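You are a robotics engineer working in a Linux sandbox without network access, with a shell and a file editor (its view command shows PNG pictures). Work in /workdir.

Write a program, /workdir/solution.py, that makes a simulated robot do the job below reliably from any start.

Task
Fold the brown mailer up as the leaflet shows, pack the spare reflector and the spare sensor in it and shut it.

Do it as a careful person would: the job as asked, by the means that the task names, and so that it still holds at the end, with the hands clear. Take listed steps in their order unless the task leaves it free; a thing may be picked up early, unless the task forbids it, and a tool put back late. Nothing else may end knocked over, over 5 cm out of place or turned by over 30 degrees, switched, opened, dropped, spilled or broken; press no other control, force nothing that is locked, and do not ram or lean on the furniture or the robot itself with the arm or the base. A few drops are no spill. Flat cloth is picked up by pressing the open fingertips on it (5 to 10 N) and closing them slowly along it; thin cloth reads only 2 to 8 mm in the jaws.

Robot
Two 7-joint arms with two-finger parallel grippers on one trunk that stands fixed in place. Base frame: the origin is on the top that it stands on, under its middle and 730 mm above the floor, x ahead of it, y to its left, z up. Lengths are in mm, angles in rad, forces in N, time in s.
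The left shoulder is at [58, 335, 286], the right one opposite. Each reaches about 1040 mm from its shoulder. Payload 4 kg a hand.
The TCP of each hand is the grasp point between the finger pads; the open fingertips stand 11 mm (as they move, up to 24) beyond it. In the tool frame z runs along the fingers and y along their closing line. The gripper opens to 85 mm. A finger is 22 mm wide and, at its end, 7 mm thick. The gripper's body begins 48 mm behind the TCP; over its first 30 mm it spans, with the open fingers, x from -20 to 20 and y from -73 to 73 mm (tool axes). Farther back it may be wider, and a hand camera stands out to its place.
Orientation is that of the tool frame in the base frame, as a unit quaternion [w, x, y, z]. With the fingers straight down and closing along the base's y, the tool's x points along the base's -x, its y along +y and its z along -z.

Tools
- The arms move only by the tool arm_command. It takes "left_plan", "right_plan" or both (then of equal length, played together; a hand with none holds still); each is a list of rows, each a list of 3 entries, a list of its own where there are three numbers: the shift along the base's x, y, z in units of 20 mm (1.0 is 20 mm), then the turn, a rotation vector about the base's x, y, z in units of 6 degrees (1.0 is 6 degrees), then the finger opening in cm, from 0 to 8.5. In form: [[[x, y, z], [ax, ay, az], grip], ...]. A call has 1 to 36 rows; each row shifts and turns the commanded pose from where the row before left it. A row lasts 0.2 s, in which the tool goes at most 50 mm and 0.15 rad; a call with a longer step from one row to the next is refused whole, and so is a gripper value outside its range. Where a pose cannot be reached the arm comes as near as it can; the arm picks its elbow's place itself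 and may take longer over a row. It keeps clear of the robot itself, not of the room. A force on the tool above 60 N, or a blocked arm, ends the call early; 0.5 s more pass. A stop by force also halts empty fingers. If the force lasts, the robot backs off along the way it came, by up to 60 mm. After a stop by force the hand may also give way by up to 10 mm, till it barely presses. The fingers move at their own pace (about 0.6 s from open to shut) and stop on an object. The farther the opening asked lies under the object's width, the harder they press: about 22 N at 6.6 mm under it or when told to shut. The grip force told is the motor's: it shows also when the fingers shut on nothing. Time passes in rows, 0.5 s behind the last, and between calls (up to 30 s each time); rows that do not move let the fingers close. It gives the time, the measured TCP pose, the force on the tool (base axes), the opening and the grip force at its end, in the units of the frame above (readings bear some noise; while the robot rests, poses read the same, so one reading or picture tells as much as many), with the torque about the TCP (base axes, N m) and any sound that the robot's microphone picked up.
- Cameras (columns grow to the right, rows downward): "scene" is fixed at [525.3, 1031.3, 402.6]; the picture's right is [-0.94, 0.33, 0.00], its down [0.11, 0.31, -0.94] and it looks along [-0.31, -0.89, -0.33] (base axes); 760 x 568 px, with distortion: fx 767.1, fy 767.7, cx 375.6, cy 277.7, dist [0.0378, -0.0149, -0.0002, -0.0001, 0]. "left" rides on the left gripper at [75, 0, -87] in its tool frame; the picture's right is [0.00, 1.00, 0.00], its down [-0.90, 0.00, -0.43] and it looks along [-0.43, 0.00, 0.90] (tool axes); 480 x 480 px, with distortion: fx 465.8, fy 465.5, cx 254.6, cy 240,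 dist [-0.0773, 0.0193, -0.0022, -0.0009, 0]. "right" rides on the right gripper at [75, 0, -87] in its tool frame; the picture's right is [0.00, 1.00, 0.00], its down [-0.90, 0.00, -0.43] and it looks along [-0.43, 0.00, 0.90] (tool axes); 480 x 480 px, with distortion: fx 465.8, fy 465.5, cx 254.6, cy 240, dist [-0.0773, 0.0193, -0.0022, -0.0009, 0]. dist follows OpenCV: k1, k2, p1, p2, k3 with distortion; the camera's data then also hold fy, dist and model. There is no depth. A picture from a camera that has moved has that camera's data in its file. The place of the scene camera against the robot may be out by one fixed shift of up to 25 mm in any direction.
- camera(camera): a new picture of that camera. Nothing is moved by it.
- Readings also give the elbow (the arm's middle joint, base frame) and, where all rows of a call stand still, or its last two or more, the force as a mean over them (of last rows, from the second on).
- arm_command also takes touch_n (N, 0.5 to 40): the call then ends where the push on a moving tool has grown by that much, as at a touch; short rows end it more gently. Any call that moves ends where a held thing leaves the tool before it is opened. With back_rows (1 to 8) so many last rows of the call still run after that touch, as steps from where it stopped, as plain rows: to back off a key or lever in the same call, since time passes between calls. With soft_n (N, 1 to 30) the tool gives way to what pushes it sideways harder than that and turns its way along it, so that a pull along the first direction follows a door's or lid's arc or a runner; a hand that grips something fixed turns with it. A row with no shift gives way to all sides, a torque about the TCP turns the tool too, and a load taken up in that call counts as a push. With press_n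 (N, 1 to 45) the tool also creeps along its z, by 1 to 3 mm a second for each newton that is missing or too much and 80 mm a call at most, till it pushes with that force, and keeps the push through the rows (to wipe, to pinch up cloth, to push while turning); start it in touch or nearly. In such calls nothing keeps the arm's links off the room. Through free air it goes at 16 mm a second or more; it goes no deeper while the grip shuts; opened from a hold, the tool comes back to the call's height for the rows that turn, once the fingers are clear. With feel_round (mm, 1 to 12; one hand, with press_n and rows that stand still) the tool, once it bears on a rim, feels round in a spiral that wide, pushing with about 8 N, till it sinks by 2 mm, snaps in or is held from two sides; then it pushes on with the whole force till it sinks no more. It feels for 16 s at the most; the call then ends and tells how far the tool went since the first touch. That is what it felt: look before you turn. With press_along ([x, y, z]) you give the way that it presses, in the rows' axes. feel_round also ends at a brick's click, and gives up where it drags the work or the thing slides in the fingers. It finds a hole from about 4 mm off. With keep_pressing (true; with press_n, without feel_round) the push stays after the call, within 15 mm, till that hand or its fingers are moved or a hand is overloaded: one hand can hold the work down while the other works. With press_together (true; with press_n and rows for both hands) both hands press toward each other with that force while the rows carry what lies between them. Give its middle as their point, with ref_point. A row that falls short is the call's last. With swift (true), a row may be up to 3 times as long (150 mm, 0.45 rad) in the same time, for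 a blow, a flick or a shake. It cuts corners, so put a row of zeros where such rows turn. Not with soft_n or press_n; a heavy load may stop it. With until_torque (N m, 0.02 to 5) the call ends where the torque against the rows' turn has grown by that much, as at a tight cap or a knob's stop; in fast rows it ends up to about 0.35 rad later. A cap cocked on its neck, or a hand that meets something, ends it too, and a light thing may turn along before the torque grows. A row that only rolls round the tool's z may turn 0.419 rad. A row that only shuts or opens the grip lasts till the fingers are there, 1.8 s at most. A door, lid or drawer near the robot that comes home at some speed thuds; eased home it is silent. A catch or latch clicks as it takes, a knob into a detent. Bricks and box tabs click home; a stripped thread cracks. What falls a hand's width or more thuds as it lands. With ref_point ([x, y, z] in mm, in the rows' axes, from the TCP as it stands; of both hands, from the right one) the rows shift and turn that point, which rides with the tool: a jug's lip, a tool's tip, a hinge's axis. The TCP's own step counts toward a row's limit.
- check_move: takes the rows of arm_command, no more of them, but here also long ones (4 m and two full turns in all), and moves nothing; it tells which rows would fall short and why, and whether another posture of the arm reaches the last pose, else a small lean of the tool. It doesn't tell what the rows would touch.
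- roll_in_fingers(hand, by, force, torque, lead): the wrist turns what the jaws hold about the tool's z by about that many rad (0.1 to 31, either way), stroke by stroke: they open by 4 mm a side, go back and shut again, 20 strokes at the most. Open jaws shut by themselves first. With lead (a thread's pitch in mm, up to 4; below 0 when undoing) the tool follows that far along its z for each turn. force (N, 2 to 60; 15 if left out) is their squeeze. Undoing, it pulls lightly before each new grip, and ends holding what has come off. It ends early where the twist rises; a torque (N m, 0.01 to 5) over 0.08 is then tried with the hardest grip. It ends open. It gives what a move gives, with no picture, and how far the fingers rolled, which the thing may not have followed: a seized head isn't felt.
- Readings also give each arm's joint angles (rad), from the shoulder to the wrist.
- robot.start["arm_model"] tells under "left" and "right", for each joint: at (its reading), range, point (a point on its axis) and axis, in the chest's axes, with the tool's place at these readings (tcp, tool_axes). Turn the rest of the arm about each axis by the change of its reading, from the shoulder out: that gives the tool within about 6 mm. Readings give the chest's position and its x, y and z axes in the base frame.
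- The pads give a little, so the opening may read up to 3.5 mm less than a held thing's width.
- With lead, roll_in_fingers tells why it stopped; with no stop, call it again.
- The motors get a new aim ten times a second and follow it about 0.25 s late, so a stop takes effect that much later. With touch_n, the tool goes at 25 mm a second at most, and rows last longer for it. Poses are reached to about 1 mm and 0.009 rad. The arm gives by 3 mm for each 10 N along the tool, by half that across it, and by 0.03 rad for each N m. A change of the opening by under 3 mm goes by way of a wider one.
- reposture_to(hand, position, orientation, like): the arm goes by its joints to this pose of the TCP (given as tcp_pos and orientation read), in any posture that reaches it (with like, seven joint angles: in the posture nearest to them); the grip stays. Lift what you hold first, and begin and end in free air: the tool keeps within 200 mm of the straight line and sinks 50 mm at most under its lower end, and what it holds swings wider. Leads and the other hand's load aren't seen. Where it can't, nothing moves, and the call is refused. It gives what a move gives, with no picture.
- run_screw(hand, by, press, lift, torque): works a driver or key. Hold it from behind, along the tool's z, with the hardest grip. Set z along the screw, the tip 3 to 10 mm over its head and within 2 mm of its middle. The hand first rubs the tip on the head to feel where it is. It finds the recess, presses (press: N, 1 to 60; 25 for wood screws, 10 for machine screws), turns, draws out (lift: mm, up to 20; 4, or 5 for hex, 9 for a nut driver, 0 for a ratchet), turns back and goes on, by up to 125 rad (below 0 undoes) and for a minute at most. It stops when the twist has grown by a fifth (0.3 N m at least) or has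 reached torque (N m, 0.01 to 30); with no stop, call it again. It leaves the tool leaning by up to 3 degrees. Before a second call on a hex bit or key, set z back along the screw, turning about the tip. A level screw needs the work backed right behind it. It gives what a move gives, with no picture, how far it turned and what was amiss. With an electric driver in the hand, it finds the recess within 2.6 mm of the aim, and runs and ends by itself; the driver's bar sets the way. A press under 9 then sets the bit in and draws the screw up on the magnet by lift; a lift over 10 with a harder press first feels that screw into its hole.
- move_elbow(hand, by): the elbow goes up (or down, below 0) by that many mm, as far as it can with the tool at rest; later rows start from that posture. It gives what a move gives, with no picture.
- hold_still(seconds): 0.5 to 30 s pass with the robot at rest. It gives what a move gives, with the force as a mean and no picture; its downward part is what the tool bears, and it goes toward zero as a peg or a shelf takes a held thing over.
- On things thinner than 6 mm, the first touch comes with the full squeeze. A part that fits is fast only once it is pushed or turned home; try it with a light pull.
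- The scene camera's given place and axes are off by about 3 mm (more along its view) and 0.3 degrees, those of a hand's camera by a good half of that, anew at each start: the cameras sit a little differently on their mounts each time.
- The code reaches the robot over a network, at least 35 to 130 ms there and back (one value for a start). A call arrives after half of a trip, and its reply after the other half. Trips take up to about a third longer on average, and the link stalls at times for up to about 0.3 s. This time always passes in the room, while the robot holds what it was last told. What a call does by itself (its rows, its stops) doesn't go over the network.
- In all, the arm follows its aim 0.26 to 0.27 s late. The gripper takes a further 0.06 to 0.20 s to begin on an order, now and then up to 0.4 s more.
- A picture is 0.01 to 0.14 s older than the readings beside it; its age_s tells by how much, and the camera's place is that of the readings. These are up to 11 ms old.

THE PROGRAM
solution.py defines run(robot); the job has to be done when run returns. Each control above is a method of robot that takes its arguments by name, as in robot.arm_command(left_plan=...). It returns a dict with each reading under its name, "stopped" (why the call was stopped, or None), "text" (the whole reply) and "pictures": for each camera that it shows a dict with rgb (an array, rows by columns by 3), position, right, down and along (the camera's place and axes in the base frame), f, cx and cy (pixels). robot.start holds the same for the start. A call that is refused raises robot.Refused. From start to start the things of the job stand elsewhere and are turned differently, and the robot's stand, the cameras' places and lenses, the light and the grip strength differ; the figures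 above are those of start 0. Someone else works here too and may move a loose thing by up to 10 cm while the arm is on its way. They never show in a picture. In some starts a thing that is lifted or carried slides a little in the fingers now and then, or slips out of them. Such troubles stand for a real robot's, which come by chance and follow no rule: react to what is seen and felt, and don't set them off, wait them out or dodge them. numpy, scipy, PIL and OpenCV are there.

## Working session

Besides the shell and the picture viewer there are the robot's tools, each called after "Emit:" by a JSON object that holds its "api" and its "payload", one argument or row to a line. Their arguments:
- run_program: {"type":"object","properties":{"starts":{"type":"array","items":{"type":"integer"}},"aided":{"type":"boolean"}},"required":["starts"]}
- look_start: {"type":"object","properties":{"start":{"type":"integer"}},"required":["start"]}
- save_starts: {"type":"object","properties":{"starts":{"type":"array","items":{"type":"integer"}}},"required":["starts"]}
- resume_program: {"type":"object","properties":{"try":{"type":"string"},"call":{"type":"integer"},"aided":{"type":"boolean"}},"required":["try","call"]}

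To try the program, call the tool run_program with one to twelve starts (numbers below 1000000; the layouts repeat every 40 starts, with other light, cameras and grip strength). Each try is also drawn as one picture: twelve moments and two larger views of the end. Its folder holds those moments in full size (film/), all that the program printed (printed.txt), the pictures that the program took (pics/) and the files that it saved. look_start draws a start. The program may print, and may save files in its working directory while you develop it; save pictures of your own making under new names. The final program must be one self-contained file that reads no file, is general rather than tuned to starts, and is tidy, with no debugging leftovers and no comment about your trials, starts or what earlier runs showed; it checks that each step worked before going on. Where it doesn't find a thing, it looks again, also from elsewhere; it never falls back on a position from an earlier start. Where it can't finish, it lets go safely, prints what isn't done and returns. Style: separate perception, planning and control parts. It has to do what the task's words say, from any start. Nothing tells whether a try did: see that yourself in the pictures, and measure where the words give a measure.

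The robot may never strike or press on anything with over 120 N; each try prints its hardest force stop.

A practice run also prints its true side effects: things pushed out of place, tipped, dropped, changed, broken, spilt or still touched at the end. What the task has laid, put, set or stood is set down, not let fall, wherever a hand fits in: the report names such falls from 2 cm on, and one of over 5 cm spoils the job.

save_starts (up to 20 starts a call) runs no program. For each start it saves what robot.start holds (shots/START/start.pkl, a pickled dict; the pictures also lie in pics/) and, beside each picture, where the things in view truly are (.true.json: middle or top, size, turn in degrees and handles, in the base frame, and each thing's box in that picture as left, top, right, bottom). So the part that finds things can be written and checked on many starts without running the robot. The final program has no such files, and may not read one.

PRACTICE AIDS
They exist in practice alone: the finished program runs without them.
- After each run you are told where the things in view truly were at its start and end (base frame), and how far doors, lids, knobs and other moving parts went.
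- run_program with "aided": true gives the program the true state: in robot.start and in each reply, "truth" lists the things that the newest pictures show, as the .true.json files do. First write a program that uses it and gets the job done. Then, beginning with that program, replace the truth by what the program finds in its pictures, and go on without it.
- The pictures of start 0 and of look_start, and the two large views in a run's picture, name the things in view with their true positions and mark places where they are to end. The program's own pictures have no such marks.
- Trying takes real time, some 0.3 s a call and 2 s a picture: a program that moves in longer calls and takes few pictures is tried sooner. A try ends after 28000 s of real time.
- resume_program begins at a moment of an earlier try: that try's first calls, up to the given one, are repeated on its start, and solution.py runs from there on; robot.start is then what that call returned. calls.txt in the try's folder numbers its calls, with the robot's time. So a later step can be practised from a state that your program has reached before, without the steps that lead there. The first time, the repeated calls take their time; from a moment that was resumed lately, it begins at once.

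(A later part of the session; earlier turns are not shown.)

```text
truly, at the start (base frame, mm): brown mailer middle [280.0, -103.0, 2.0], turned 62.0 degrees; spare reflector middle [260.0, 182.0, 9.0], turned -165.0 degrees; brown mailer inside top [277.0, -101.0, 3.0], turned 62.0 degrees; spare sensor middle [208.0, -485.0, 11.0], turned -14.0 degrees; brown mailer right front ear middle [429.0, -28.0, 2.0], turned to -0.0 degrees (shut 90.0, open 0.0); brown mailer right outer wall middle [345.0, 21.0, 2.0], turned to 0.0 degrees (shut 90.0, open 0.0); brown mailer right wall top middle [361.0, 52.0, 2.0], turned to 0.0 degrees (shut 90.0, open 0.0); brown mailer front wall middle [367.0, -148.0, 2.0], turned to 0.0 degrees (shut 90.0, open 0.0); brown mailer right inner wall middle [377.0, 83.0, 2.0], turned to 0.0 degrees (shut 90.0, open 0.0); brown mailer right back ear middle [257.0, 62.0, 2.0], turned to 0.0 degrees (shut 90.0, open 0.0); brown mailer back wall middle [193.0, -57.0, 2.0], turned to -0.0 degrees (shut 90.0, open 0.0); brown mailer left front ear middle [304.0, -267.0, 2.0], turned to -0.0 degrees (shut 90.0, open 0.0); brown mailer right lid wing middle [163.0, 95.0, 2.0], turned to 0.0 degrees (shut 90.0, open 0.0); brown mailer left outer wall middle [215.0, -227.0, 2.0], turned to 0.0 degrees (shut 90.0, open 0.0); brown mailer lid middle [108.0, -12.0, 2.0], turned to -0.0 degrees (shut 90.0, open 0.0); brown mailer left back ear middle [132.0, -177.0, 2.0], turned to 0.0 degrees (shut 90.0, open 0.0)
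truly, at the end (base frame, mm): brown mailer middle [284.0, 0.0, 2.0], turned 91.0 degrees; brown mailer left wall top middle [285.0, -106.0, 64.0], turned to 91.5 degrees (shut 90.0, open 0.0); brown mailer right wall top middle [283.0, 105.0, 64.0], turned to 92.5 degrees (shut 90.0, open 0.0); brown mailer left front ear middle [324.0, -105.0, 33.0], turned to 89.6 degrees (shut 90.0, open 0.0); brown mailer right front ear middle [322.0, 105.0, 33.0], turned to 89.6 degrees (shut 90.0, open 0.0); brown mailer left outer wall middle [285.0, -109.0, 33.0], turned to 89.5 degrees (shut 90.0, open 0.0); brown mailer right outer wall middle [283.0, 108.0, 33.0], turned to 89.5 degrees (shut 90.0, open 0.0); brown mailer left lid wing middle [281.0, -98.0, 39.0], turned to 89.0 degrees (shut 90.0, open 0.0); brown mailer right lid wing middle [279.0, 97.0, 39.0], turned to 89.0 degrees (shut 90.0, open 0.0); brown mailer left inner wall middle [285.0, -102.0, 33.0], turned to 87.9 degrees (shut 90.0, open 0.0); brown mailer right inner wall middle [283.0, 101.0, 33.0], turned to 86.8 degrees (shut 90.0, open 0.0); brown mailer lid middle [279.0, 0.0, 62.0], turned to 95.2 degrees (shut 90.0, open 0.0); brown mailer front wall middle [353.0, 0.0, 33.0], turned to 86.9 degrees (shut 90.0, open 0.0); brown mailer tuck flap middle [346.0, 0.0, 32.0], turned to 83.9 degrees (shut 90.0, open 0.0); brown mailer back wall middle [216.0, -1.0, 33.0], turned to 86.8 degrees (shut 90.0, open 0.0)
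truly, parts that move: brown mailer right front ear turns from 90 (shut) to 0 (open) degrees: -0 at the start, -78.8 to 171.1 on the way, 89.6 at the end; brown mailer right outer wall turns from 90 (shut) to 0 (open) degrees: 0 at the start, -0.1 to 90.4 on the way, 89.5 at the end; brown mailer right wall top turns from 90 (shut) to 0 (open) degrees: 0 at the start, 0 to 98.8 on the way, 92.5 at the end; brown mailer front wall turns from 90 (shut) to 0 (open) degrees: 0 at the start, 0 to 161.9 on the way, 86.9 at the end; brown mailer right inner wall turns from 90 (shut) to 0 (open) degrees: 0 at the start, 0 to 108.6 on the way, 86.8 at the end; brown mailer right back ear turns from 90 (shut) to 0 (open) degrees: 0 at the start, 0 to 172 on the way, 89.6 at the end; brown mailer back wall turns from 90 (shut) to 0 (open) degrees: -0 at the start, -0 to 87.5 on the way, 86.8 at the end; brown mailer left front ear turns from 90 (shut) to 0 (open) degrees: -0 at the start, -78.8 to 168.8 on the way, 89.6 at the end
Done: the mailer is folded, packed and shut.

start 422: the program ran to its end; ended at 658 s after 267 calls; force stops 0; side effects: none; picture: runs/092_start422/film.png
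truly, at the start (base frame, mm): brown mailer middle [184.0, -117.0, 2.0], turned 103.0 degrees; spare reflector middle [245.0, 187.0, 9.0], turned 39.0 degrees; brown mailer inside top [180.0, -118.0, 3.0], turned 103.0 degrees; spare sensor middle [-7.0, -519.0, 11.0], turned 66.0 degrees; brown mailer front wall middle [279.0, -96.0, 2.0], turned to 0.0 degrees (shut 90.0, open 0.0); brown mailer right front ear middle [248.0, 36.0, 2.0], turned to -0.0 degrees (shut 90.0, open 0.0); brown mailer left front ear middle [308.0, -227.0, 2.0], turned to -0.0 degrees (shut 90.0, open 0.0); brown mailer right outer wall middle [153.0, 19.0, 2.0], turned to 0.0 degrees (shut 90.0, open 0.0); brown mailer left outer wall middle [215.0, -254.0, 2.0], turned to 0.0 degrees (shut 90.0, open 0.0); brown mailer right wall top middle [145.0, 53.0, 2.0], turned to 0.0 degrees (shut 90.0, open 0.0); brown mailer left wall top middle [223.0, -288.0, 2.0], turned to 0.0 degrees (shut 90.0, open 0.0); brown mailer right inner wall middle [138.0, 87.0, 2.0], turned to 0.0 degrees (shut 90.0, open 0.0); brown mailer back wall middle [88.0, -139.0, 2.0], turned to -0.0 degrees (shut 90.0, open 0.0); brown mailer left inner wall middle [231.0, -321.0, 2.0], turned to 0.0 degrees (shut 90.0, open 0.0); brown mailer right back ear middle [60.0, -7.0, 2.0], turned to 0.0 degrees (shut 90.0, open 0.0); brown mailer left back ear middle [120.0, -270.0, 2.0], turned to 0.0 degrees (shut 90.0, open 0.0)
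truly, at the end (base frame, mm): brown mailer middle [284.0, 1.0, 2.0], turned 90.0 degrees; brown mailer left wall top middle [283.0, -104.0, 65.0], turned to 90.1 degrees (shut 90.0, open 0.0); brown mailer right wall top middle [284.0, 106.0, 65.0], turned to 90.8 degrees (shut 90.0, open 0.0); brown mailer left front ear middle [322.0, -104.0, 34.0], turned to 89.5 degrees (shut 90.0, open 0.0); brown mailer right front ear middle [324.0, 106.0, 34.0], turned to 89.5 degrees (shut 90.0, open 0.0); brown mailer left outer wall middle [283.0, -108.0, 33.0], turned to 89.5 degrees (shut 90.0, open 0.0); brown mailer left lid wing middle [278.0, -96.0, 38.0], turned to 89.0 degrees (shut 90.0, open 0.0); brown mailer left inner wall middle [283.0, -100.0, 34.0], turned to 89.2 degrees (shut 90.0, open 0.0); brown mailer right outer wall middle [284.0, 110.0, 33.0], turned to 89.5 degrees (shut 90.0, open 0.0); brown mailer right lid wing middle [279.0, 98.0, 38.0], turned to 89.0 degrees (shut 90.0, open 0.0); brown mailer right inner wall middle [284.0, 102.0, 33.0], turned to 88.5 degrees (shut 90.0, open 0.0); brown mailer lid middle [277.0, 1.0, 62.0], turned to 96.2 degrees (shut 90.0, open 0.0); brown mailer front wall middle [353.0, 1.0, 33.0], turned to 84.8 degrees (shut 90.0, open 0.0); brown mailer tuck flap middle [345.0, 1.0, 32.0], turned to 82.7 degrees (shut 90.0, open 0.0); brown mailer back wall middle [215.0, 1.0, 33.0], turned to 85.8 degrees (shut 90.0, open 0.0)
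truly, parts that move: brown mailer front wall turns from 90 (shut) to 0 (open) degrees: 0 at the start, 0 to 161.7 on the way, 84.8 at the end; brown mailer right front ear turns from 90 (shut) to 0 (open) degrees: -0 at the start, -78.9 to 164 on the way, 89.5 at the end; brown mailer left front ear turns from 90 (shut) to 0 (open) degrees: -0 at the start, -78.9 to 166.4 on the way, 89.5 at the end; brown mailer right outer wall turns from 90 (shut) to 0 (open) degrees: 0 at the start, -0.1 to 90.4 on the way, 89.5 at the end; brown mailer left outer wall turns from 90 (shut) to 0 (open) degrees: 0 at the start, -0.1 to 90.4 on the way, 89.5 at the end; brown mailer right wall top turns from 90 (shut) to 0 (open) degrees: 0 at the start, 0 to 93 on the way, 90.8 at the end; brown mailer left wall top turns from 90 (shut) to 0 (open) degrees: 0 at the start, -0.1 to 92.3 on the way, 90.1 at the end; brown mailer right inner wall turns from 90 (shut) to 0 (open) degrees: 0 at the start, 0 to 110.4 on the way, 88.5 at the end
Done: the mailer is folded, packed and shut.

start 424: the program ran to its end; ended at 651 s after 270 calls; force stops 0; side effects: none; picture: runs/092_start424/film.png
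truly, at the start (base frame, mm): brown mailer middle [214.0, -132.0, 2.0], turned 75.0 degrees; spare reflector middle [268.0, 199.0, 9.0], turned 180.0 degrees; brown mailer inside top [210.0, -131.0, 3.0], turned 75.0 degrees; spare sensor middle [243.0, -549.0, 11.0], turned 109.0 degrees; brown mailer right front ear middle [343.0, -27.0, 2.0], turned to -0.0 degrees (shut 90.0, open 0.0); brown mailer right wall top middle [260.0, 37.0, 2.0], turned to 0.0 degrees (shut 90.0, open 0.0); brown mailer right outer wall middle [251.0, 3.0, 2.0], turned to 0.0 degrees (shut 90.0, open 0.0); brown mailer right inner wall middle [269.0, 70.0, 2.0], turned to 0.0 degrees (shut 90.0, open 0.0); brown mailer front wall middle [309.0, -158.0, 2.0], turned to 0.0 degrees (shut 90.0, open 0.0); brown mailer right back ear middle [156.0, 23.0, 2.0], turned to 0.0 degrees (shut 90.0, open 0.0); brown mailer left front ear middle [272.0, -288.0, 2.0], turned to -0.0 degrees (shut 90.0, open 0.0); brown mailer back wall middle [120.0, -107.0, 2.0], turned to -0.0 degrees (shut 90.0, open 0.0); brown mailer left inner wall middle [160.0, -334.0, 2.0], turned to 0.0 degrees (shut 90.0, open 0.0); brown mailer left wall top middle [169.0, -301.0, 2.0], turned to 0.0 degrees (shut 90.0, open 0.0); brown mailer right lid wing middle [57.0, 35.0, 2.0], turned to 0.0 degrees (shut 90.0, open 0.0); brown mailer left outer wall middle [178.0, -267.0, 2.0], turned to 0.0 degrees (shut 90.0, open 0.0)
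truly, at the end (base frame, mm): brown mailer middle [285.0, 4.0, 2.0], turned 91.0 degrees; brown mailer right wall top middle [283.0, 109.0, 64.0], turned to 92.5 degrees (shut 90.0, open 0.0); brown mailer left wall top middle [288.0, -101.0, 65.0], turned to 90.9 degrees (shut 90.0, open 0.0); brown mailer right front ear middle [322.0, 110.0, 33.0], turned to 89.6 degrees (shut 90.0, open 0.0); brown mailer left front ear middle [326.0, -100.0, 33.0], turned to 89.6 degrees (shut 90.0, open 0.0); brown mailer right outer wall middle [283.0, 113.0, 33.0], turned to 89.5 degrees (shut 90.0, open 0.0); brown mailer left outer wall middle [288.0, -104.0, 33.0], turned to 89.5 degrees (shut 90.0, open 0.0); brown mailer right lid wing middle [279.0, 101.0, 39.0], turned to 89.0 degrees (shut 90.0, open 0.0); brown mailer left lid wing middle [283.0, -93.0, 39.0], turned to 89.0 degrees (shut 90.0, open 0.0); brown mailer right inner wall middle [283.0, 106.0, 33.0], turned to 86.9 degrees (shut 90.0, open 0.0); brown mailer left inner wall middle [288.0, -97.0, 33.0], turned to 88.5 degrees (shut 90.0, open 0.0); brown mailer lid middle [280.0, 4.0, 62.0], turned to 95.2 degrees (shut 90.0, open 0.0); brown mailer front wall middle [354.0, 6.0, 33.0], turned to 86.8 degrees (shut 90.0, open 0.0); brown mailer tuck flap middle [347.0, 5.0, 32.0], turned to 83.8 degrees (shut 90.0, open 0.0); brown mailer back wall middle [217.0, 3.0, 33.0], turned to 86.8 degrees (shut 90.0, open 0.0)
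truly, parts that move: brown mailer right front ear turns from 90 (shut) to 0 (open) degrees: -0 at the start, -78.8 to 171.6 on the way, 89.6 at the end; brown mailer right wall top turns from 90 (shut) to 0 (open) degrees: 0 at the start, 0 to 95.3 on the way, 92.5 at the end; brown mailer right outer wall turns from 90 (shut) to 0 (open) degrees: 0 at the start, -0.1 to 90.4 on the way, 89.5 at the end; brown mailer right inner wall turns from 90 (shut) to 0 (open) degrees: 0 at the start, 0 to 107.9 on the way, 86.9 at the end; brown mailer front wall turns from 90 (shut) to 0 (open) degrees: 0 at the start, 0 to 161.9 on the way, 86.8 at the end; brown mailer right back ear turns from 90 (shut) to 0 (open) degrees: 0 at the start, 0 to 172 on the way, 89.6 at the end; brown mailer left front ear turns from 90 (shut) to 0 (open) degrees: -0 at the start, -78.8 to 165.5 on the way, 89.6 at the end; brown mailer back wall turns from 90 (shut) to 0 (open) degrees: -0 at the start, -0.3 to 88.3 on the way, 86.8 at the end
Done: the mailer is folded, packed and shut.

start 426: the program ran to its end; ended at 676 s after 268 calls; force stops 0; side effects: none; picture: runs/092_start426/film.png
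truly, at the start (base frame, mm): brown mailer middle [212.0, -104.0, 2.0], turned 65.0 degrees; spare reflector middle [192.0, 256.0, 9.0], turned -45.0 degrees; brown mailer inside top [208.0, -102.0, 3.0], turned 65.0 degrees; spare sensor middle [255.0, -574.0, 11.0], turned 165.0 degrees; brown mailer right front ear middle [356.0, -21.0, 2.0], turned to -0.0 degrees (shut 90.0, open 0.0); brown mailer right outer wall middle [270.0, 24.0, 2.0], turned to 0.0 degrees (shut 90.0, open 0.0); brown mailer right wall top middle [285.0, 55.0, 2.0], turned to 0.0 degrees (shut 90.0, open 0.0); brown mailer right inner wall middle [299.0, 86.0, 2.0], turned to 0.0 degrees (shut 90.0, open 0.0); brown mailer front wall middle [301.0, -144.0, 2.0], turned to 0.0 degrees (shut 90.0, open 0.0); brown mailer right back ear middle [180.0, 59.0, 2.0], turned to 0.0 degrees (shut 90.0, open 0.0); brown mailer back wall middle [123.0, -63.0, 2.0], turned to -0.0 degrees (shut 90.0, open 0.0); brown mailer left front ear middle [244.0, -267.0, 2.0], turned to -0.0 degrees (shut 90.0, open 0.0); brown mailer left outer wall middle [154.0, -231.0, 2.0], turned to 0.0 degrees (shut 90.0, open 0.0); brown mailer right lid wing middle [84.0, 87.0, 2.0], turned to 0.0 degrees (shut 90.0, open 0.0); lid middle [280.0, -860.0, 22.0], turned -90.0 degrees; brown mailer left wall top middle [139.0, -263.0, 2.0], turned to 0.0 degrees (shut 90.0, open 0.0)
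truly, at the end (base frame, mm): brown mailer middle [277.0, 1.0, 2.0], turned 90.0 degrees; brown mailer right wall top middle [277.0, 106.0, 64.0], turned to 91.7 degrees (shut 90.0, open 0.0); brown mailer left wall top middle [278.0, -104.0, 65.0], turned to 90.5 degrees (shut 90.0, open 0.0); brown mailer right front ear middle [315.0, 106.0, 33.0], turned to 89.6 degrees (shut 90.0, open 0.0); brown mailer left front ear middle [316.0, -104.0, 33.0], turned to 89.6 degrees (shut 90.0, open 0.0); brown mailer right outer wall middle [277.0, 109.0, 33.0], turned to 89.5 degrees (shut 90.0, open 0.0); brown mailer right lid wing middle [273.0, 98.0, 39.0], turned to 89.0 degrees (shut 90.0, open 0.0); brown mailer left outer wall middle [278.0, -108.0, 33.0], turned to 89.5 degrees (shut 90.0, open 0.0); brown mailer left lid wing middle [274.0, -97.0, 39.0], turned to 89.0 degrees (shut 90.0, open 0.0); brown mailer right inner wall middle [277.0, 102.0, 33.0], turned to 87.7 degrees (shut 90.0, open 0.0); brown mailer left inner wall middle [278.0, -101.0, 33.0], turned to 88.9 degrees (shut 90.0, open 0.0); brown mailer lid middle [273.0, 1.0, 62.0], turned to 94.6 degrees (shut 90.0, open 0.0); brown mailer front wall middle [346.0, 1.0, 33.0], turned to 86.7 degrees (shut 90.0, open 0.0); brown mailer tuck flap middle [339.0, 1.0, 32.0], turned to 84.5 degrees (shut 90.0, open 0.0); brown mailer back wall middle [209.0, 1.0, 33.0], turned to 87.4 degrees (shut 90.0, open 0.0)
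truly, parts that move: brown mailer right front ear turns from 90 (shut) to 0 (open) degrees: -0 at the start, -78.9 to 170.6 on the way, 89.6 at the end; brown mailer right outer wall turns from 90 (shut) to 0 (open) degrees: 0 at the start, -0.1 to 90.4 on the way, 89.5 at the end; brown mailer right wall top turns from 90 (shut) to 0 (open) degrees: 0 at the start, 0 to 96 on the way, 91.7 at the end; brown mailer right inner wall turns from 90 (shut) to 0 (open) degrees: 0 at the start, 0 to 110.6 on the way, 87.7 at the end; brown mailer front wall turns from 90 (shut) to 0 (open) degrees: 0 at the start, 0 to 161.8 on the way, 86.7 at the end; brown mailer right back ear turns from 90 (shut) to 0 (open) degrees: 0 at the start, 0 to 172 on the way, 89.6 at the end; brown mailer back wall turns from 90 (shut) to 0 (open) degrees: -0 at the start, -0 to 87.4 on the way, 87.4 at the end; brown mailer left front ear turns from 90 (shut) to 0 (open) degrees: -0 at the start, -78.9 to 168.2 on the way, 89.6 at the end
Done: the mailer is folded, packed and shut.

start 428: the program ran to its end; ended at 619 s after 253 calls; force stops 0; side effects: none; picture: runs/092_start428/film.png
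truly, at the start (base frame, mm): brown mailer middle [265.0, 1.0, 2.0], turned 74.0 degrees; spare reflector middle [208.0, 393.0, 9.0], turned 162.0 degrees; brown mailer inside top [261.0, 2.0, 3.0], turned 74.0 degrees; spare sensor middle [223.0, -421.0, 11.0], turned 151.0 degrees; brown mailer right inner wall middle [322.0, 202.0, 2.0], turned to 0.0 degrees (shut 90.0, open 0.0); brown mailer right wall top middle [313.0, 169.0, 2.0], turned to 0.0 degrees (shut 90.0, open 0.0); brown mailer right front ear middle [395.0, 104.0, 2.0], turned to -0.0 degrees (shut 90.0, open 0.0); brown mailer right outer wall middle [303.0, 136.0, 2.0], turned to 0.0 degrees (shut 90.0, open 0.0); brown mailer right back ear middle [209.0, 157.0, 2.0], turned to 0.0 degrees (shut 90.0, open 0.0); brown mailer left front ear middle [321.0, -155.0, 2.0], turned to -0.0 degrees (shut 90.0, open 0.0); brown mailer front wall middle [359.0, -25.0, 2.0], turned to 0.0 degrees (shut 90.0, open 0.0); brown mailer back wall middle [170.0, 28.0, 2.0], turned to -0.0 degrees (shut 90.0, open 0.0); brown mailer right lid wing middle [109.0, 171.0, 2.0], turned to 0.0 degrees (shut 90.0, open 0.0); brown mailer left inner wall middle [208.0, -200.0, 2.0], turned to 0.0 degrees (shut 90.0, open 0.0); brown mailer left wall top middle [217.0, -167.0, 2.0], turned to 0.0 degrees (shut 90.0, open 0.0); brown mailer left outer wall middle [227.0, -133.0, 2.0], turned to 0.0 degrees (shut 90.0, open 0.0)
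truly, at the end (base frame, mm): brown mailer middle [285.0, 0.0, 2.0], turned 90.0 degrees; brown mailer right wall top middle [285.0, 105.0, 64.0], turned to 92.3 degrees (shut 90.0, open 0.0); brown mailer left wall top middle [284.0, -106.0, 65.0], turned to 90.7 degrees (shut 90.0, open 0.0); brown mailer right front ear middle [324.0, 105.0, 34.0], turned to 89.6 degrees (shut 90.0, open 0.0); brown mailer left front ear middle [323.0, -106.0, 34.0], turned to 89.5 degrees (shut 90.0, open 0.0); brown mailer right outer wall middle [285.0, 108.0, 33.0], turned to 89.5 degrees (shut 90.0, open 0.0); brown mailer right lid wing middle [280.0, 97.0, 38.0], turned to 89.0 degrees (shut 90.0, open 0.0); brown mailer left outer wall middle [284.0, -109.0, 33.0], turned to 89.5 degrees (shut 90.0, open 0.0); brown mailer right inner wall middle [285.0, 101.0, 33.0], turned to 87.0 degrees (shut 90.0, open 0.0); brown mailer left lid wing middle [280.0, -98.0, 38.0], turned to 89.0 degrees (shut 90.0, open 0.0); brown mailer left inner wall middle [284.0, -102.0, 33.0], turned to 88.7 degrees (shut 90.0, open 0.0); brown mailer lid middle [279.0, 0.0, 62.0], turned to 95.7 degrees (shut 90.0, open 0.0); brown mailer front wall middle [353.0, 0.0, 33.0], turned to 86.3 degrees (shut 90.0, open 0.0); brown mailer tuck flap middle [346.0, 0.0, 32.0], turned to 83.3 degrees (shut 90.0, open 0.0); brown mailer back wall middle [216.0, 0.0, 33.0], turned to 86.3 degrees (shut 90.0, open 0.0)
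truly, parts that move: brown mailer right inner wall turns from 90 (shut) to 0 (open) degrees: 0 at the start, 0 to 109.4 on the way, 87 at the end; brown mailer right wall top turns from 90 (shut) to 0 (open) degrees: 0 at the start, -0.2 to 97.1 on the way, 92.3 at the end; brown mailer right front ear turns from 90 (shut) to 0 (open) degrees: -0 at the start, -78.9 to 169.9 on the way, 89.6 at the end; brown mailer right outer wall turns from 90 (shut) to 0 (open) degrees: 0 at the start, -0.1 to 90.4 on the way, 89.5 at the end; brown mailer right back ear turns from 90 (shut) to 0 (open) degrees: 0 at the start, 0 to 172 on the way, 89.6 at the end; brown mailer left front ear turns from 90 (shut) to 0 (open) degrees: -0 at the start, -78.9 to 166.9 on the way, 89.5 at the end; brown mailer front wall turns from 90 (shut) to 0 (open) degrees: 0 at the start, 0 to 161.8 on the way, 86.3 at the end; brown mailer back wall turns from 90 (shut) to 0 (open) degrees: -0 at the start, -0 to 87.6 on the way, 86.3 at the end
Done: the mailer is folded, packed and shut.

start 429: the program ran to its end; ended at 697 s after 281 calls; force stops 0; side effects: none; picture: runs/092_start429/film.png
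truly, at the start (base frame, mm): brown mailer middle [216.0, 4.0, 2.0], turned 61.0 degrees; spare reflector middle [256.0, 285.0, 9.0], turned -178.0 degrees; brown mailer inside top [212.0, 6.0, 3.0], turned 61.0 degrees; spare sensor middle [238.0, -290.0, 11.0], turned -83.0 degrees; brown mailer right inner wall middle [318.0, 186.0, 2.0], turned to 0.0 degrees (shut 90.0, open 0.0); brown mailer right front ear middle [366.0, 74.0, 2.0], turned to -0.0 degrees (shut 90.0, open 0.0); brown mailer right wall top middle [301.0, 156.0, 2.0], turned to 0.0 degrees (shut 90.0, open 0.0); brown mailer front wall middle [301.0, -44.0, 2.0], turned to 0.0 degrees (shut 90.0, open 0.0); brown mailer right outer wall middle [284.0, 126.0, 2.0], turned to 0.0 degrees (shut 90.0, open 0.0); brown mailer left front ear middle [234.0, -161.0, 2.0], turned to -0.0 degrees (shut 90.0, open 0.0); brown mailer right back ear middle [197.0, 169.0, 2.0], turned to 0.0 degrees (shut 90.0, open 0.0); brown mailer left outer wall middle [147.0, -118.0, 2.0], turned to 0.0 degrees (shut 90.0, open 0.0)
truly, at the end (base frame, mm): brown mailer middle [280.0, -1.0, 2.0], turned 90.0 degrees; brown mailer right wall top middle [281.0, 105.0, 64.0], turned to 91.8 degrees (shut 90.0, open 0.0); brown mailer left wall top middle [280.0, -106.0, 64.0], turned to 91.0 degrees (shut 90.0, open 0.0); brown mailer right front ear middle [319.0, 104.0, 34.0], turned to 89.5 degrees (shut 90.0, open 0.0); brown mailer left front ear middle [319.0, -106.0, 34.0], turned to 89.5 degrees (shut 90.0, open 0.0); brown mailer right outer wall middle [281.0, 108.0, 33.0], turned to 89.5 degrees (shut 90.0, open 0.0); brown mailer right lid wing middle [277.0, 97.0, 39.0], turned to 89.0 degrees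 (shut 90.0, open 0.0); brown mailer left outer wall middle [280.0, -109.0, 33.0], turned to 89.5 degrees (shut 90.0, open 0.0); brown mailer right inner wall middle [281.0, 101.0, 33.0], turned to 87.6 degrees (shut 90.0, open 0.0); brown mailer left lid wing middle [276.0, -98.0, 39.0], turned to 89.0 degrees (shut 90.0, open 0.0); brown mailer left inner wall middle [280.0, -102.0, 33.0], turned to 88.4 degrees (shut 90.0, open 0.0); brown mailer lid middle [276.0, -1.0, 62.0], turned to 94.7 degrees (shut 90.0, open 0.0); brown mailer front wall middle [349.0, -1.0, 33.0], turned to 86.1 degrees (shut 90.0, open 0.0); brown mailer tuck flap middle [342.0, -1.0, 32.0], turned to 84.4 degrees (shut 90.0, open 0.0); brown mailer back wall middle [212.0, 0.0, 33.0], turned to 87.3 degrees (shut 90.0, open 0.0)
truly, parts that move: brown mailer right inner wall turns from 90 (shut) to 0 (open) degrees: 0 at the start, 0 to 110.8 on the way, 87.6 at the end; brown mailer right front ear turns from 90 (shut) to 0 (open) degrees: -0 at the start, -78.9 to 168.4 on the way, 89.5 at the end; brown mailer right wall top turns from 90 (shut) to 0 (open) degrees: 0 at the start, 0 to 97.2 on the way, 91.8 at the end; brown mailer front wall turns from 90 (shut) to 0 (open) degrees: 0 at the start, 0 to 161.9 on the way, 86.1 at the end; brown mailer right outer wall turns from 90 (shut) to 0 (open) degrees: 0 at the start, -0.1 to 90.4 on the way, 89.5 at the end; brown mailer left front ear turns from 90 (shut) to 0 (open) degrees: -0 at the start, -78.9 to 166.4 on the way, 89.5 at the end; brown mailer right back ear turns from 90 (shut) to 0 (open) degrees: 0 at the start, 0 to 172 on the way, 89.6 at the end; brown mailer left outer wall turns from 90 (shut) to 0 (open) degrees: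 0 at the start, -0.1 to 90.4 on the way, 89.5 at the end
Done: the mailer is folded, packed and shut.

start 430: the program ran to its end; ended at 664 s after 276 calls; force stops 0; side effects: none; picture: runs/092_start430/film.png
truly, at the start (base frame, mm): brown mailer middle [259.0, -49.0, 2.0], turned 75.0 degrees; spare reflector middle [267.0, 305.0, 9.0], turned -40.0 degrees; brown mailer inside top [255.0, -48.0, 3.0], turned 75.0 degrees; spare sensor middle [178.0, -399.0, 11.0], turned 53.0 degrees; brown mailer left front ear middle [316.0, -205.0, 2.0], turned to -0.0 degrees (shut 90.0, open 0.0); brown mailer right front ear middle [388.0, 55.0, 2.0], turned to -0.0 degrees (shut 90.0, open 0.0); brown mailer front wall middle [353.0, -75.0, 2.0], turned to 0.0 degrees (shut 90.0, open 0.0); brown mailer right wall top middle [305.0, 119.0, 2.0], turned to 0.0 degrees (shut 90.0, open 0.0); brown mailer right inner wall middle [314.0, 152.0, 2.0], turned to 0.0 degrees (shut 90.0, open 0.0); brown mailer right outer wall middle [296.0, 86.0, 2.0], turned to 0.0 degrees (shut 90.0, open 0.0); brown mailer left wall top middle [212.0, -218.0, 2.0], turned to 0.0 degrees (shut 90.0, open 0.0); brown mailer left inner wall middle [203.0, -251.0, 2.0], turned to 0.0 degrees (shut 90.0, open 0.0); brown mailer left outer wall middle [221.0, -184.0, 2.0], turned to 0.0 degrees (shut 90.0, open 0.0); brown mailer right back ear middle [201.0, 107.0, 2.0], turned to 0.0 degrees (shut 90.0, open 0.0); brown mailer left back ear middle [129.0, -153.0, 2.0], turned to 0.0 degrees (shut 90.0, open 0.0); brown mailer back wall middle [164.0, -23.0, 2.0], turned to -0.0 degrees (shut 90.0, open 0.0)
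truly, at the end (base frame, mm): brown mailer middle [285.0, 0.0, 2.0], turned 90.0 degrees; brown mailer right wall top middle [284.0, 105.0, 64.0], turned to 92.3 degrees (shut 90.0, open 0.0); brown mailer left wall top middle [285.0, -105.0, 65.0], turned to 90.4 degrees (shut 90.0, open 0.0); brown mailer right front ear middle [322.0, 105.0, 33.0], turned to 89.6 degrees (shut 90.0, open 0.0); brown mailer left front ear middle [323.0, -105.0, 33.0], turned to 89.6 degrees (shut 90.0, open 0.0); brown mailer right outer wall middle [284.0, 109.0, 33.0], turned to 89.5 degrees (shut 90.0, open 0.0); brown mailer left outer wall middle [285.0, -108.0, 33.0], turned to 89.5 degrees (shut 90.0, open 0.0); brown mailer right lid wing middle [279.0, 98.0, 38.0], turned to 89.0 degrees (shut 90.0, open 0.0); brown mailer right inner wall middle [284.0, 102.0, 33.0], turned to 87.0 degrees (shut 90.0, open 0.0); brown mailer left lid wing middle [279.0, -97.0, 38.0], turned to 89.0 degrees (shut 90.0, open 0.0); brown mailer left inner wall middle [285.0, -101.0, 33.0], turned to 88.9 degrees (shut 90.0, open 0.0); brown mailer lid middle [278.0, 0.0, 62.0], turned to 96.4 degrees (shut 90.0, open 0.0); brown mailer front wall middle [353.0, 0.0, 33.0], turned to 86.9 degrees (shut 90.0, open 0.0); brown mailer tuck flap middle [346.0, 0.0, 32.0], turned to 82.5 degrees (shut 90.0, open 0.0); brown mailer back wall middle [216.0, 0.0, 33.0], turned to 85.6 degrees (shut 90.0, open 0.0)
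truly, parts that move: brown mailer left front ear turns from 90 (shut) to 0 (open) degrees: -0 at the start, -78.9 to 165.9 on the way, 89.6 at the end; brown mailer right front ear turns from 90 (shut) to 0 (open) degrees: -0 at the start, -78.9 to 170.8 on the way, 89.6 at the end; brown mailer front wall turns from 90 (shut) to 0 (open) degrees: 0 at the start, 0 to 161.9 on the way, 86.9 at the end; brown mailer right wall top turns from 90 (shut) to 0 (open) degrees: 0 at the start, -0.1 to 97.7 on the way, 92.3 at the end; brown mailer right inner wall turns from 90 (shut) to 0 (open) degrees: 0 at the start, 0 to 100.5 on the way, 87 at the end; brown mailer right outer wall turns from 90 (shut) to 0 (open) degrees: 0 at the start, -0.1 to 90.4 on the way, 89.5 at the end; brown mailer left wall top turns from 90 (shut) to 0 (open) degrees: 0 at the start, 0 to 93.3 on the way, 90.4 at the end; brown mailer left inner wall turns from 90 (shut) to 0 (open) degrees: 0 at the start, 0 to 110.7 on the way, 88.9 at the end
Done: the mailer is folded, packed and shut.

start 432: the program ran to its end; ended at 783 s after 314 calls; force stops 2, the hardest at 60 N; side effects: none; picture: runs/092_start432/film.png
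truly, at the start (base frame, mm): brown mailer middle [252.0, -150.0, 2.0], turned 55.0 degrees; spare reflector middle [57.0, 186.0, 9.0], turned 77.0 degrees; brown mailer inside top [249.0, -148.0, 3.0], turned 55.0 degrees; spare sensor middle [202.0, -436.0, 11.0], turned 60.0 degrees; brown mailer right front ear middle [409.0, -96.0, 2.0], turned to -0.0 degrees (shut 90.0, open 0.0); brown mailer right wall top middle [353.0, -7.0, 2.0], turned to 0.0 degrees (shut 90.0, open 0.0); brown mailer right outer wall middle [333.0, -36.0, 2.0], turned to 0.0 degrees (shut 90.0, open 0.0); brown mailer right inner wall middle [373.0, 21.0, 2.0], turned to 0.0 degrees (shut 90.0, open 0.0); brown mailer front wall middle [332.0, -207.0, 2.0], turned to 0.0 degrees (shut 90.0, open 0.0); brown mailer right back ear middle [251.0, 16.0, 2.0], turned to 0.0 degrees (shut 90.0, open 0.0); brown mailer back wall middle [172.0, -93.0, 2.0], turned to -0.0 degrees (shut 90.0, open 0.0); lid middle [280.0, -860.0, 22.0], turned -90.0 degrees; dustpan middle [420.0, -950.0, 399.0], turned -90.0 degrees; brown mailer left front ear middle [253.0, -316.0, 2.0], turned to -0.0 degrees (shut 90.0, open 0.0); brown mailer right lid wing middle [162.0, 62.0, 2.0], turned to 0.0 degrees (shut 90.0, open 0.0); brown mailer left outer wall middle [171.0, -264.0, 2.0], turned to 0.0 degrees (shut 90.0, open 0.0)
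truly, at the end (base frame, mm): brown mailer middle [277.0, -2.0, 2.0], turned 90.0 degrees; brown mailer left wall top middle [277.0, -107.0, 64.0], turned to 91.9 degrees (shut 90.0, open 0.0); brown mailer right wall top middle [277.0, 103.0, 64.0], turned to 92.3 degrees (shut 90.0, open 0.0); brown mailer left front ear middle [315.0, -107.0, 33.0], turned to 89.6 degrees (shut 90.0, open 0.0); brown mailer right front ear middle [316.0, 103.0, 33.0], turned to 89.6 degrees (shut 90.0, open 0.0); brown mailer left outer wall middle [277.0, -111.0, 33.0], turned to 89.5 degrees (shut 90.0, open 0.0); brown mailer right outer wall middle [277.0, 106.0, 33.0], turned to 89.5 degrees (shut 90.0, open 0.0); brown mailer left lid wing middle [273.0, -100.0, 39.0], turned to 89.0 degrees (shut 90.0, open 0.0); brown mailer right lid wing middle [273.0, 95.0, 39.0], turned to 89.0 degrees (shut 90.0, open 0.0); brown mailer left inner wall middle [277.0, -104.0, 33.0], turned to 87.4 degrees (shut 90.0, open 0.0); brown mailer right inner wall middle [277.0, 99.0, 33.0], turned to 87.0 degrees (shut 90.0, open 0.0); brown mailer lid middle [272.0, -2.0, 62.0], turned to 95.2 degrees (shut 90.0, open 0.0); brown mailer front wall middle [346.0, -2.0, 33.0], turned to 86.8 degrees (shut 90.0, open 0.0); brown mailer tuck flap middle [339.0, -2.0, 32.0], turned to 83.9 degrees (shut 90.0, open 0.0); brown mailer back wall middle [209.0, -2.0, 33.0], turned to 86.8 degrees (shut 90.0, open 0.0)
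truly, parts that move: brown mailer right front ear turns from 90 (shut) to 0 (open) degrees: -0 at the start, -78.8 to 169.9 on the way, 89.6 at the end; brown mailer right wall top turns from 90 (shut) to 0 (open) degrees: 0 at the start, 0 to 98.7 on the way, 92.3 at the end; brown mailer right outer wall turns from 90 (shut) to 0 (open) degrees: 0 at the start, -0.1 to 90.4 on the way, 89.5 at the end; brown mailer right inner wall turns from 90 (shut) to 0 (open) degrees: 0 at the start, 0 to 109.3 on the way, 87 at the end; brown mailer front wall turns from 90 (shut) to 0 (open) degrees: 0 at the start, 0 to 162 on the way, 86.8 at the end; brown mailer right back ear turns from 90 (shut) to 0 (open) degrees: 0 at the start, 0 to 172 on the way, 89.6 at the end; brown mailer back wall turns from 90 (shut) to 0 (open) degrees: -0 at the start, -0 to 87.4 on the way, 86.8 at the end; brown mailer left front ear turns from 90 (shut) to 0 (open) degrees: -0 at the start, -78.8 to 165.7 on the way, 89.6 at the end
fold front wall: the left hand was stopped (stopped in row 10 (right hand): the force on the tool passed its limit at 60 N (the readings are from after the stop); the commanded pose is now the measured one)
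fold front wall: the left hand was stopped (stopped in row 11 (right hand): the force on the tool passed its limit at 60 N (the readings are from after the stop); the commanded pose is now the measured one)
Done: the mailer is folded, packed and shut.

start 433: the program ran to its end; ended at 641 s after 258 calls; force stops 0; side effects: none; picture: runs/092_start433/film.png
truly, at the start (base frame, mm): brown mailer middle [256.0, 28.0, 2.0], turned 56.0 degrees; spare reflector middle [269.0, 371.0, 9.0], turned 109.0 degrees; brown mailer inside top [252.0, 30.0, 3.0], turned 56.0 degrees; spare sensor middle [191.0, -397.0, 11.0], turned -174.0 degrees; brown mailer right inner wall middle [373.0, 201.0, 2.0], turned to 0.0 degrees (shut 90.0, open 0.0); brown mailer right wall top middle [354.0, 173.0, 2.0], turned to 0.0 degrees (shut 90.0, open 0.0); brown mailer right front ear middle [411.0, 86.0, 2.0], turned to -0.0 degrees (shut 90.0, open 0.0); brown mailer right outer wall middle [334.0, 144.0, 2.0], turned to 0.0 degrees (shut 90.0, open 0.0); brown mailer right back ear middle [251.0, 194.0, 2.0], turned to 0.0 degrees (shut 90.0, open 0.0); brown mailer front wall middle [337.0, -27.0, 2.0], turned to 0.0 degrees (shut 90.0, open 0.0); brown mailer left front ear middle [260.0, -138.0, 2.0], turned to -0.0 degrees (shut 90.0, open 0.0); brown mailer back wall middle [174.0, 83.0, 2.0], turned to -0.0 degrees (shut 90.0, open 0.0); brown mailer right lid wing middle [161.0, 238.0, 2.0], turned to 0.0 degrees (shut 90.0, open 0.0); brown mailer left outer wall middle [177.0, -88.0, 2.0], turned to 0.0 degrees (shut 90.0, open 0.0); brown mailer left wall top middle [157.0, -117.0, 2.0], turned to 0.0 degrees (shut 90.0, open 0.0);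 brown mailer left inner wall middle [138.0, -145.0, 2.0], turned to 0.0 degrees (shut 90.0, open 0.0)
truly, at the end (base frame, mm): brown mailer middle [282.0, 1.0, 2.0], turned 90.0 degrees; brown mailer right wall top middle [282.0, 106.0, 65.0], turned to 89.9 degrees (shut 90.0, open 0.0); brown mailer left wall top middle [281.0, -104.0, 65.0], turned to 90.0 degrees (shut 90.0, open 0.0); brown mailer right front ear middle [320.0, 106.0, 33.0], turned to 89.6 degrees (shut 90.0, open 0.0); brown mailer left front ear middle [319.0, -104.0, 33.0], turned to 89.6 degrees (shut 90.0, open 0.0); brown mailer right outer wall middle [282.0, 110.0, 33.0], turned to 89.5 degrees (shut 90.0, open 0.0); brown mailer left outer wall middle [281.0, -108.0, 33.0], turned to 89.5 degrees (shut 90.0, open 0.0); brown mailer right lid wing middle [276.0, 98.0, 38.0], turned to 89.0 degrees (shut 90.0, open 0.0); brown mailer right inner wall middle [282.0, 102.0, 34.0], turned to 89.4 degrees (shut 90.0, open 0.0); brown mailer left lid wing middle [275.0, -96.0, 38.0], turned to 89.0 degrees (shut 90.0, open 0.0); brown mailer left inner wall middle [281.0, -100.0, 34.0], turned to 89.4 degrees (shut 90.0, open 0.0); brown mailer lid middle [275.0, 1.0, 62.0], turned to 96.5 degrees (shut 90.0, open 0.0); brown mailer front wall middle [350.0, 1.0, 33.0], turned to 86.6 degrees (shut 90.0, open 0.0); brown mailer tuck flap middle [342.0, 1.0, 32.0], turned to 82.4 degrees (shut 90.0, open 0.0); brown mailer back wall middle [213.0, 1.0, 33.0], turned to 85.5 degrees (shut 90.0, open 0.0)
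truly, parts that move: brown mailer right inner wall turns from 90 (shut) to 0 (open) degrees: 0 at the start, 0 to 110.4 on the way, 89.4 at the end; brown mailer right wall top turns from 90 (shut) to 0 (open) degrees: 0 at the start, -0.1 to 93.4 on the way, 89.9 at the end; brown mailer right front ear turns from 90 (shut) to 0 (open) degrees: -0 at the start, -78.8 to 170.8 on the way, 89.6 at the end; brown mailer right outer wall turns from 90 (shut) to 0 (open) degrees: 0 at the start, -0.1 to 90.4 on the way, 89.5 at the end; brown mailer right back ear turns from 90 (shut) to 0 (open) degrees: 0 at the start, 0 to 172 on the way, 89.5 at the end; brown mailer front wall turns from 90 (shut) to 0 (open) degrees: 0 at the start, 0 to 161.8 on the way, 86.6 at the end; brown mailer left front ear turns from 90 (shut) to 0 (open) degrees: -0 at the start, -78.8 to 166.5 on the way, 89.6 at the end; brown mailer back wall turns from 90 (shut) to 0 (open) degrees: -0 at the start, -0 to 85.5 on the way, 85.5 at the end
Done: the mailer is folded, packed and shut.
```

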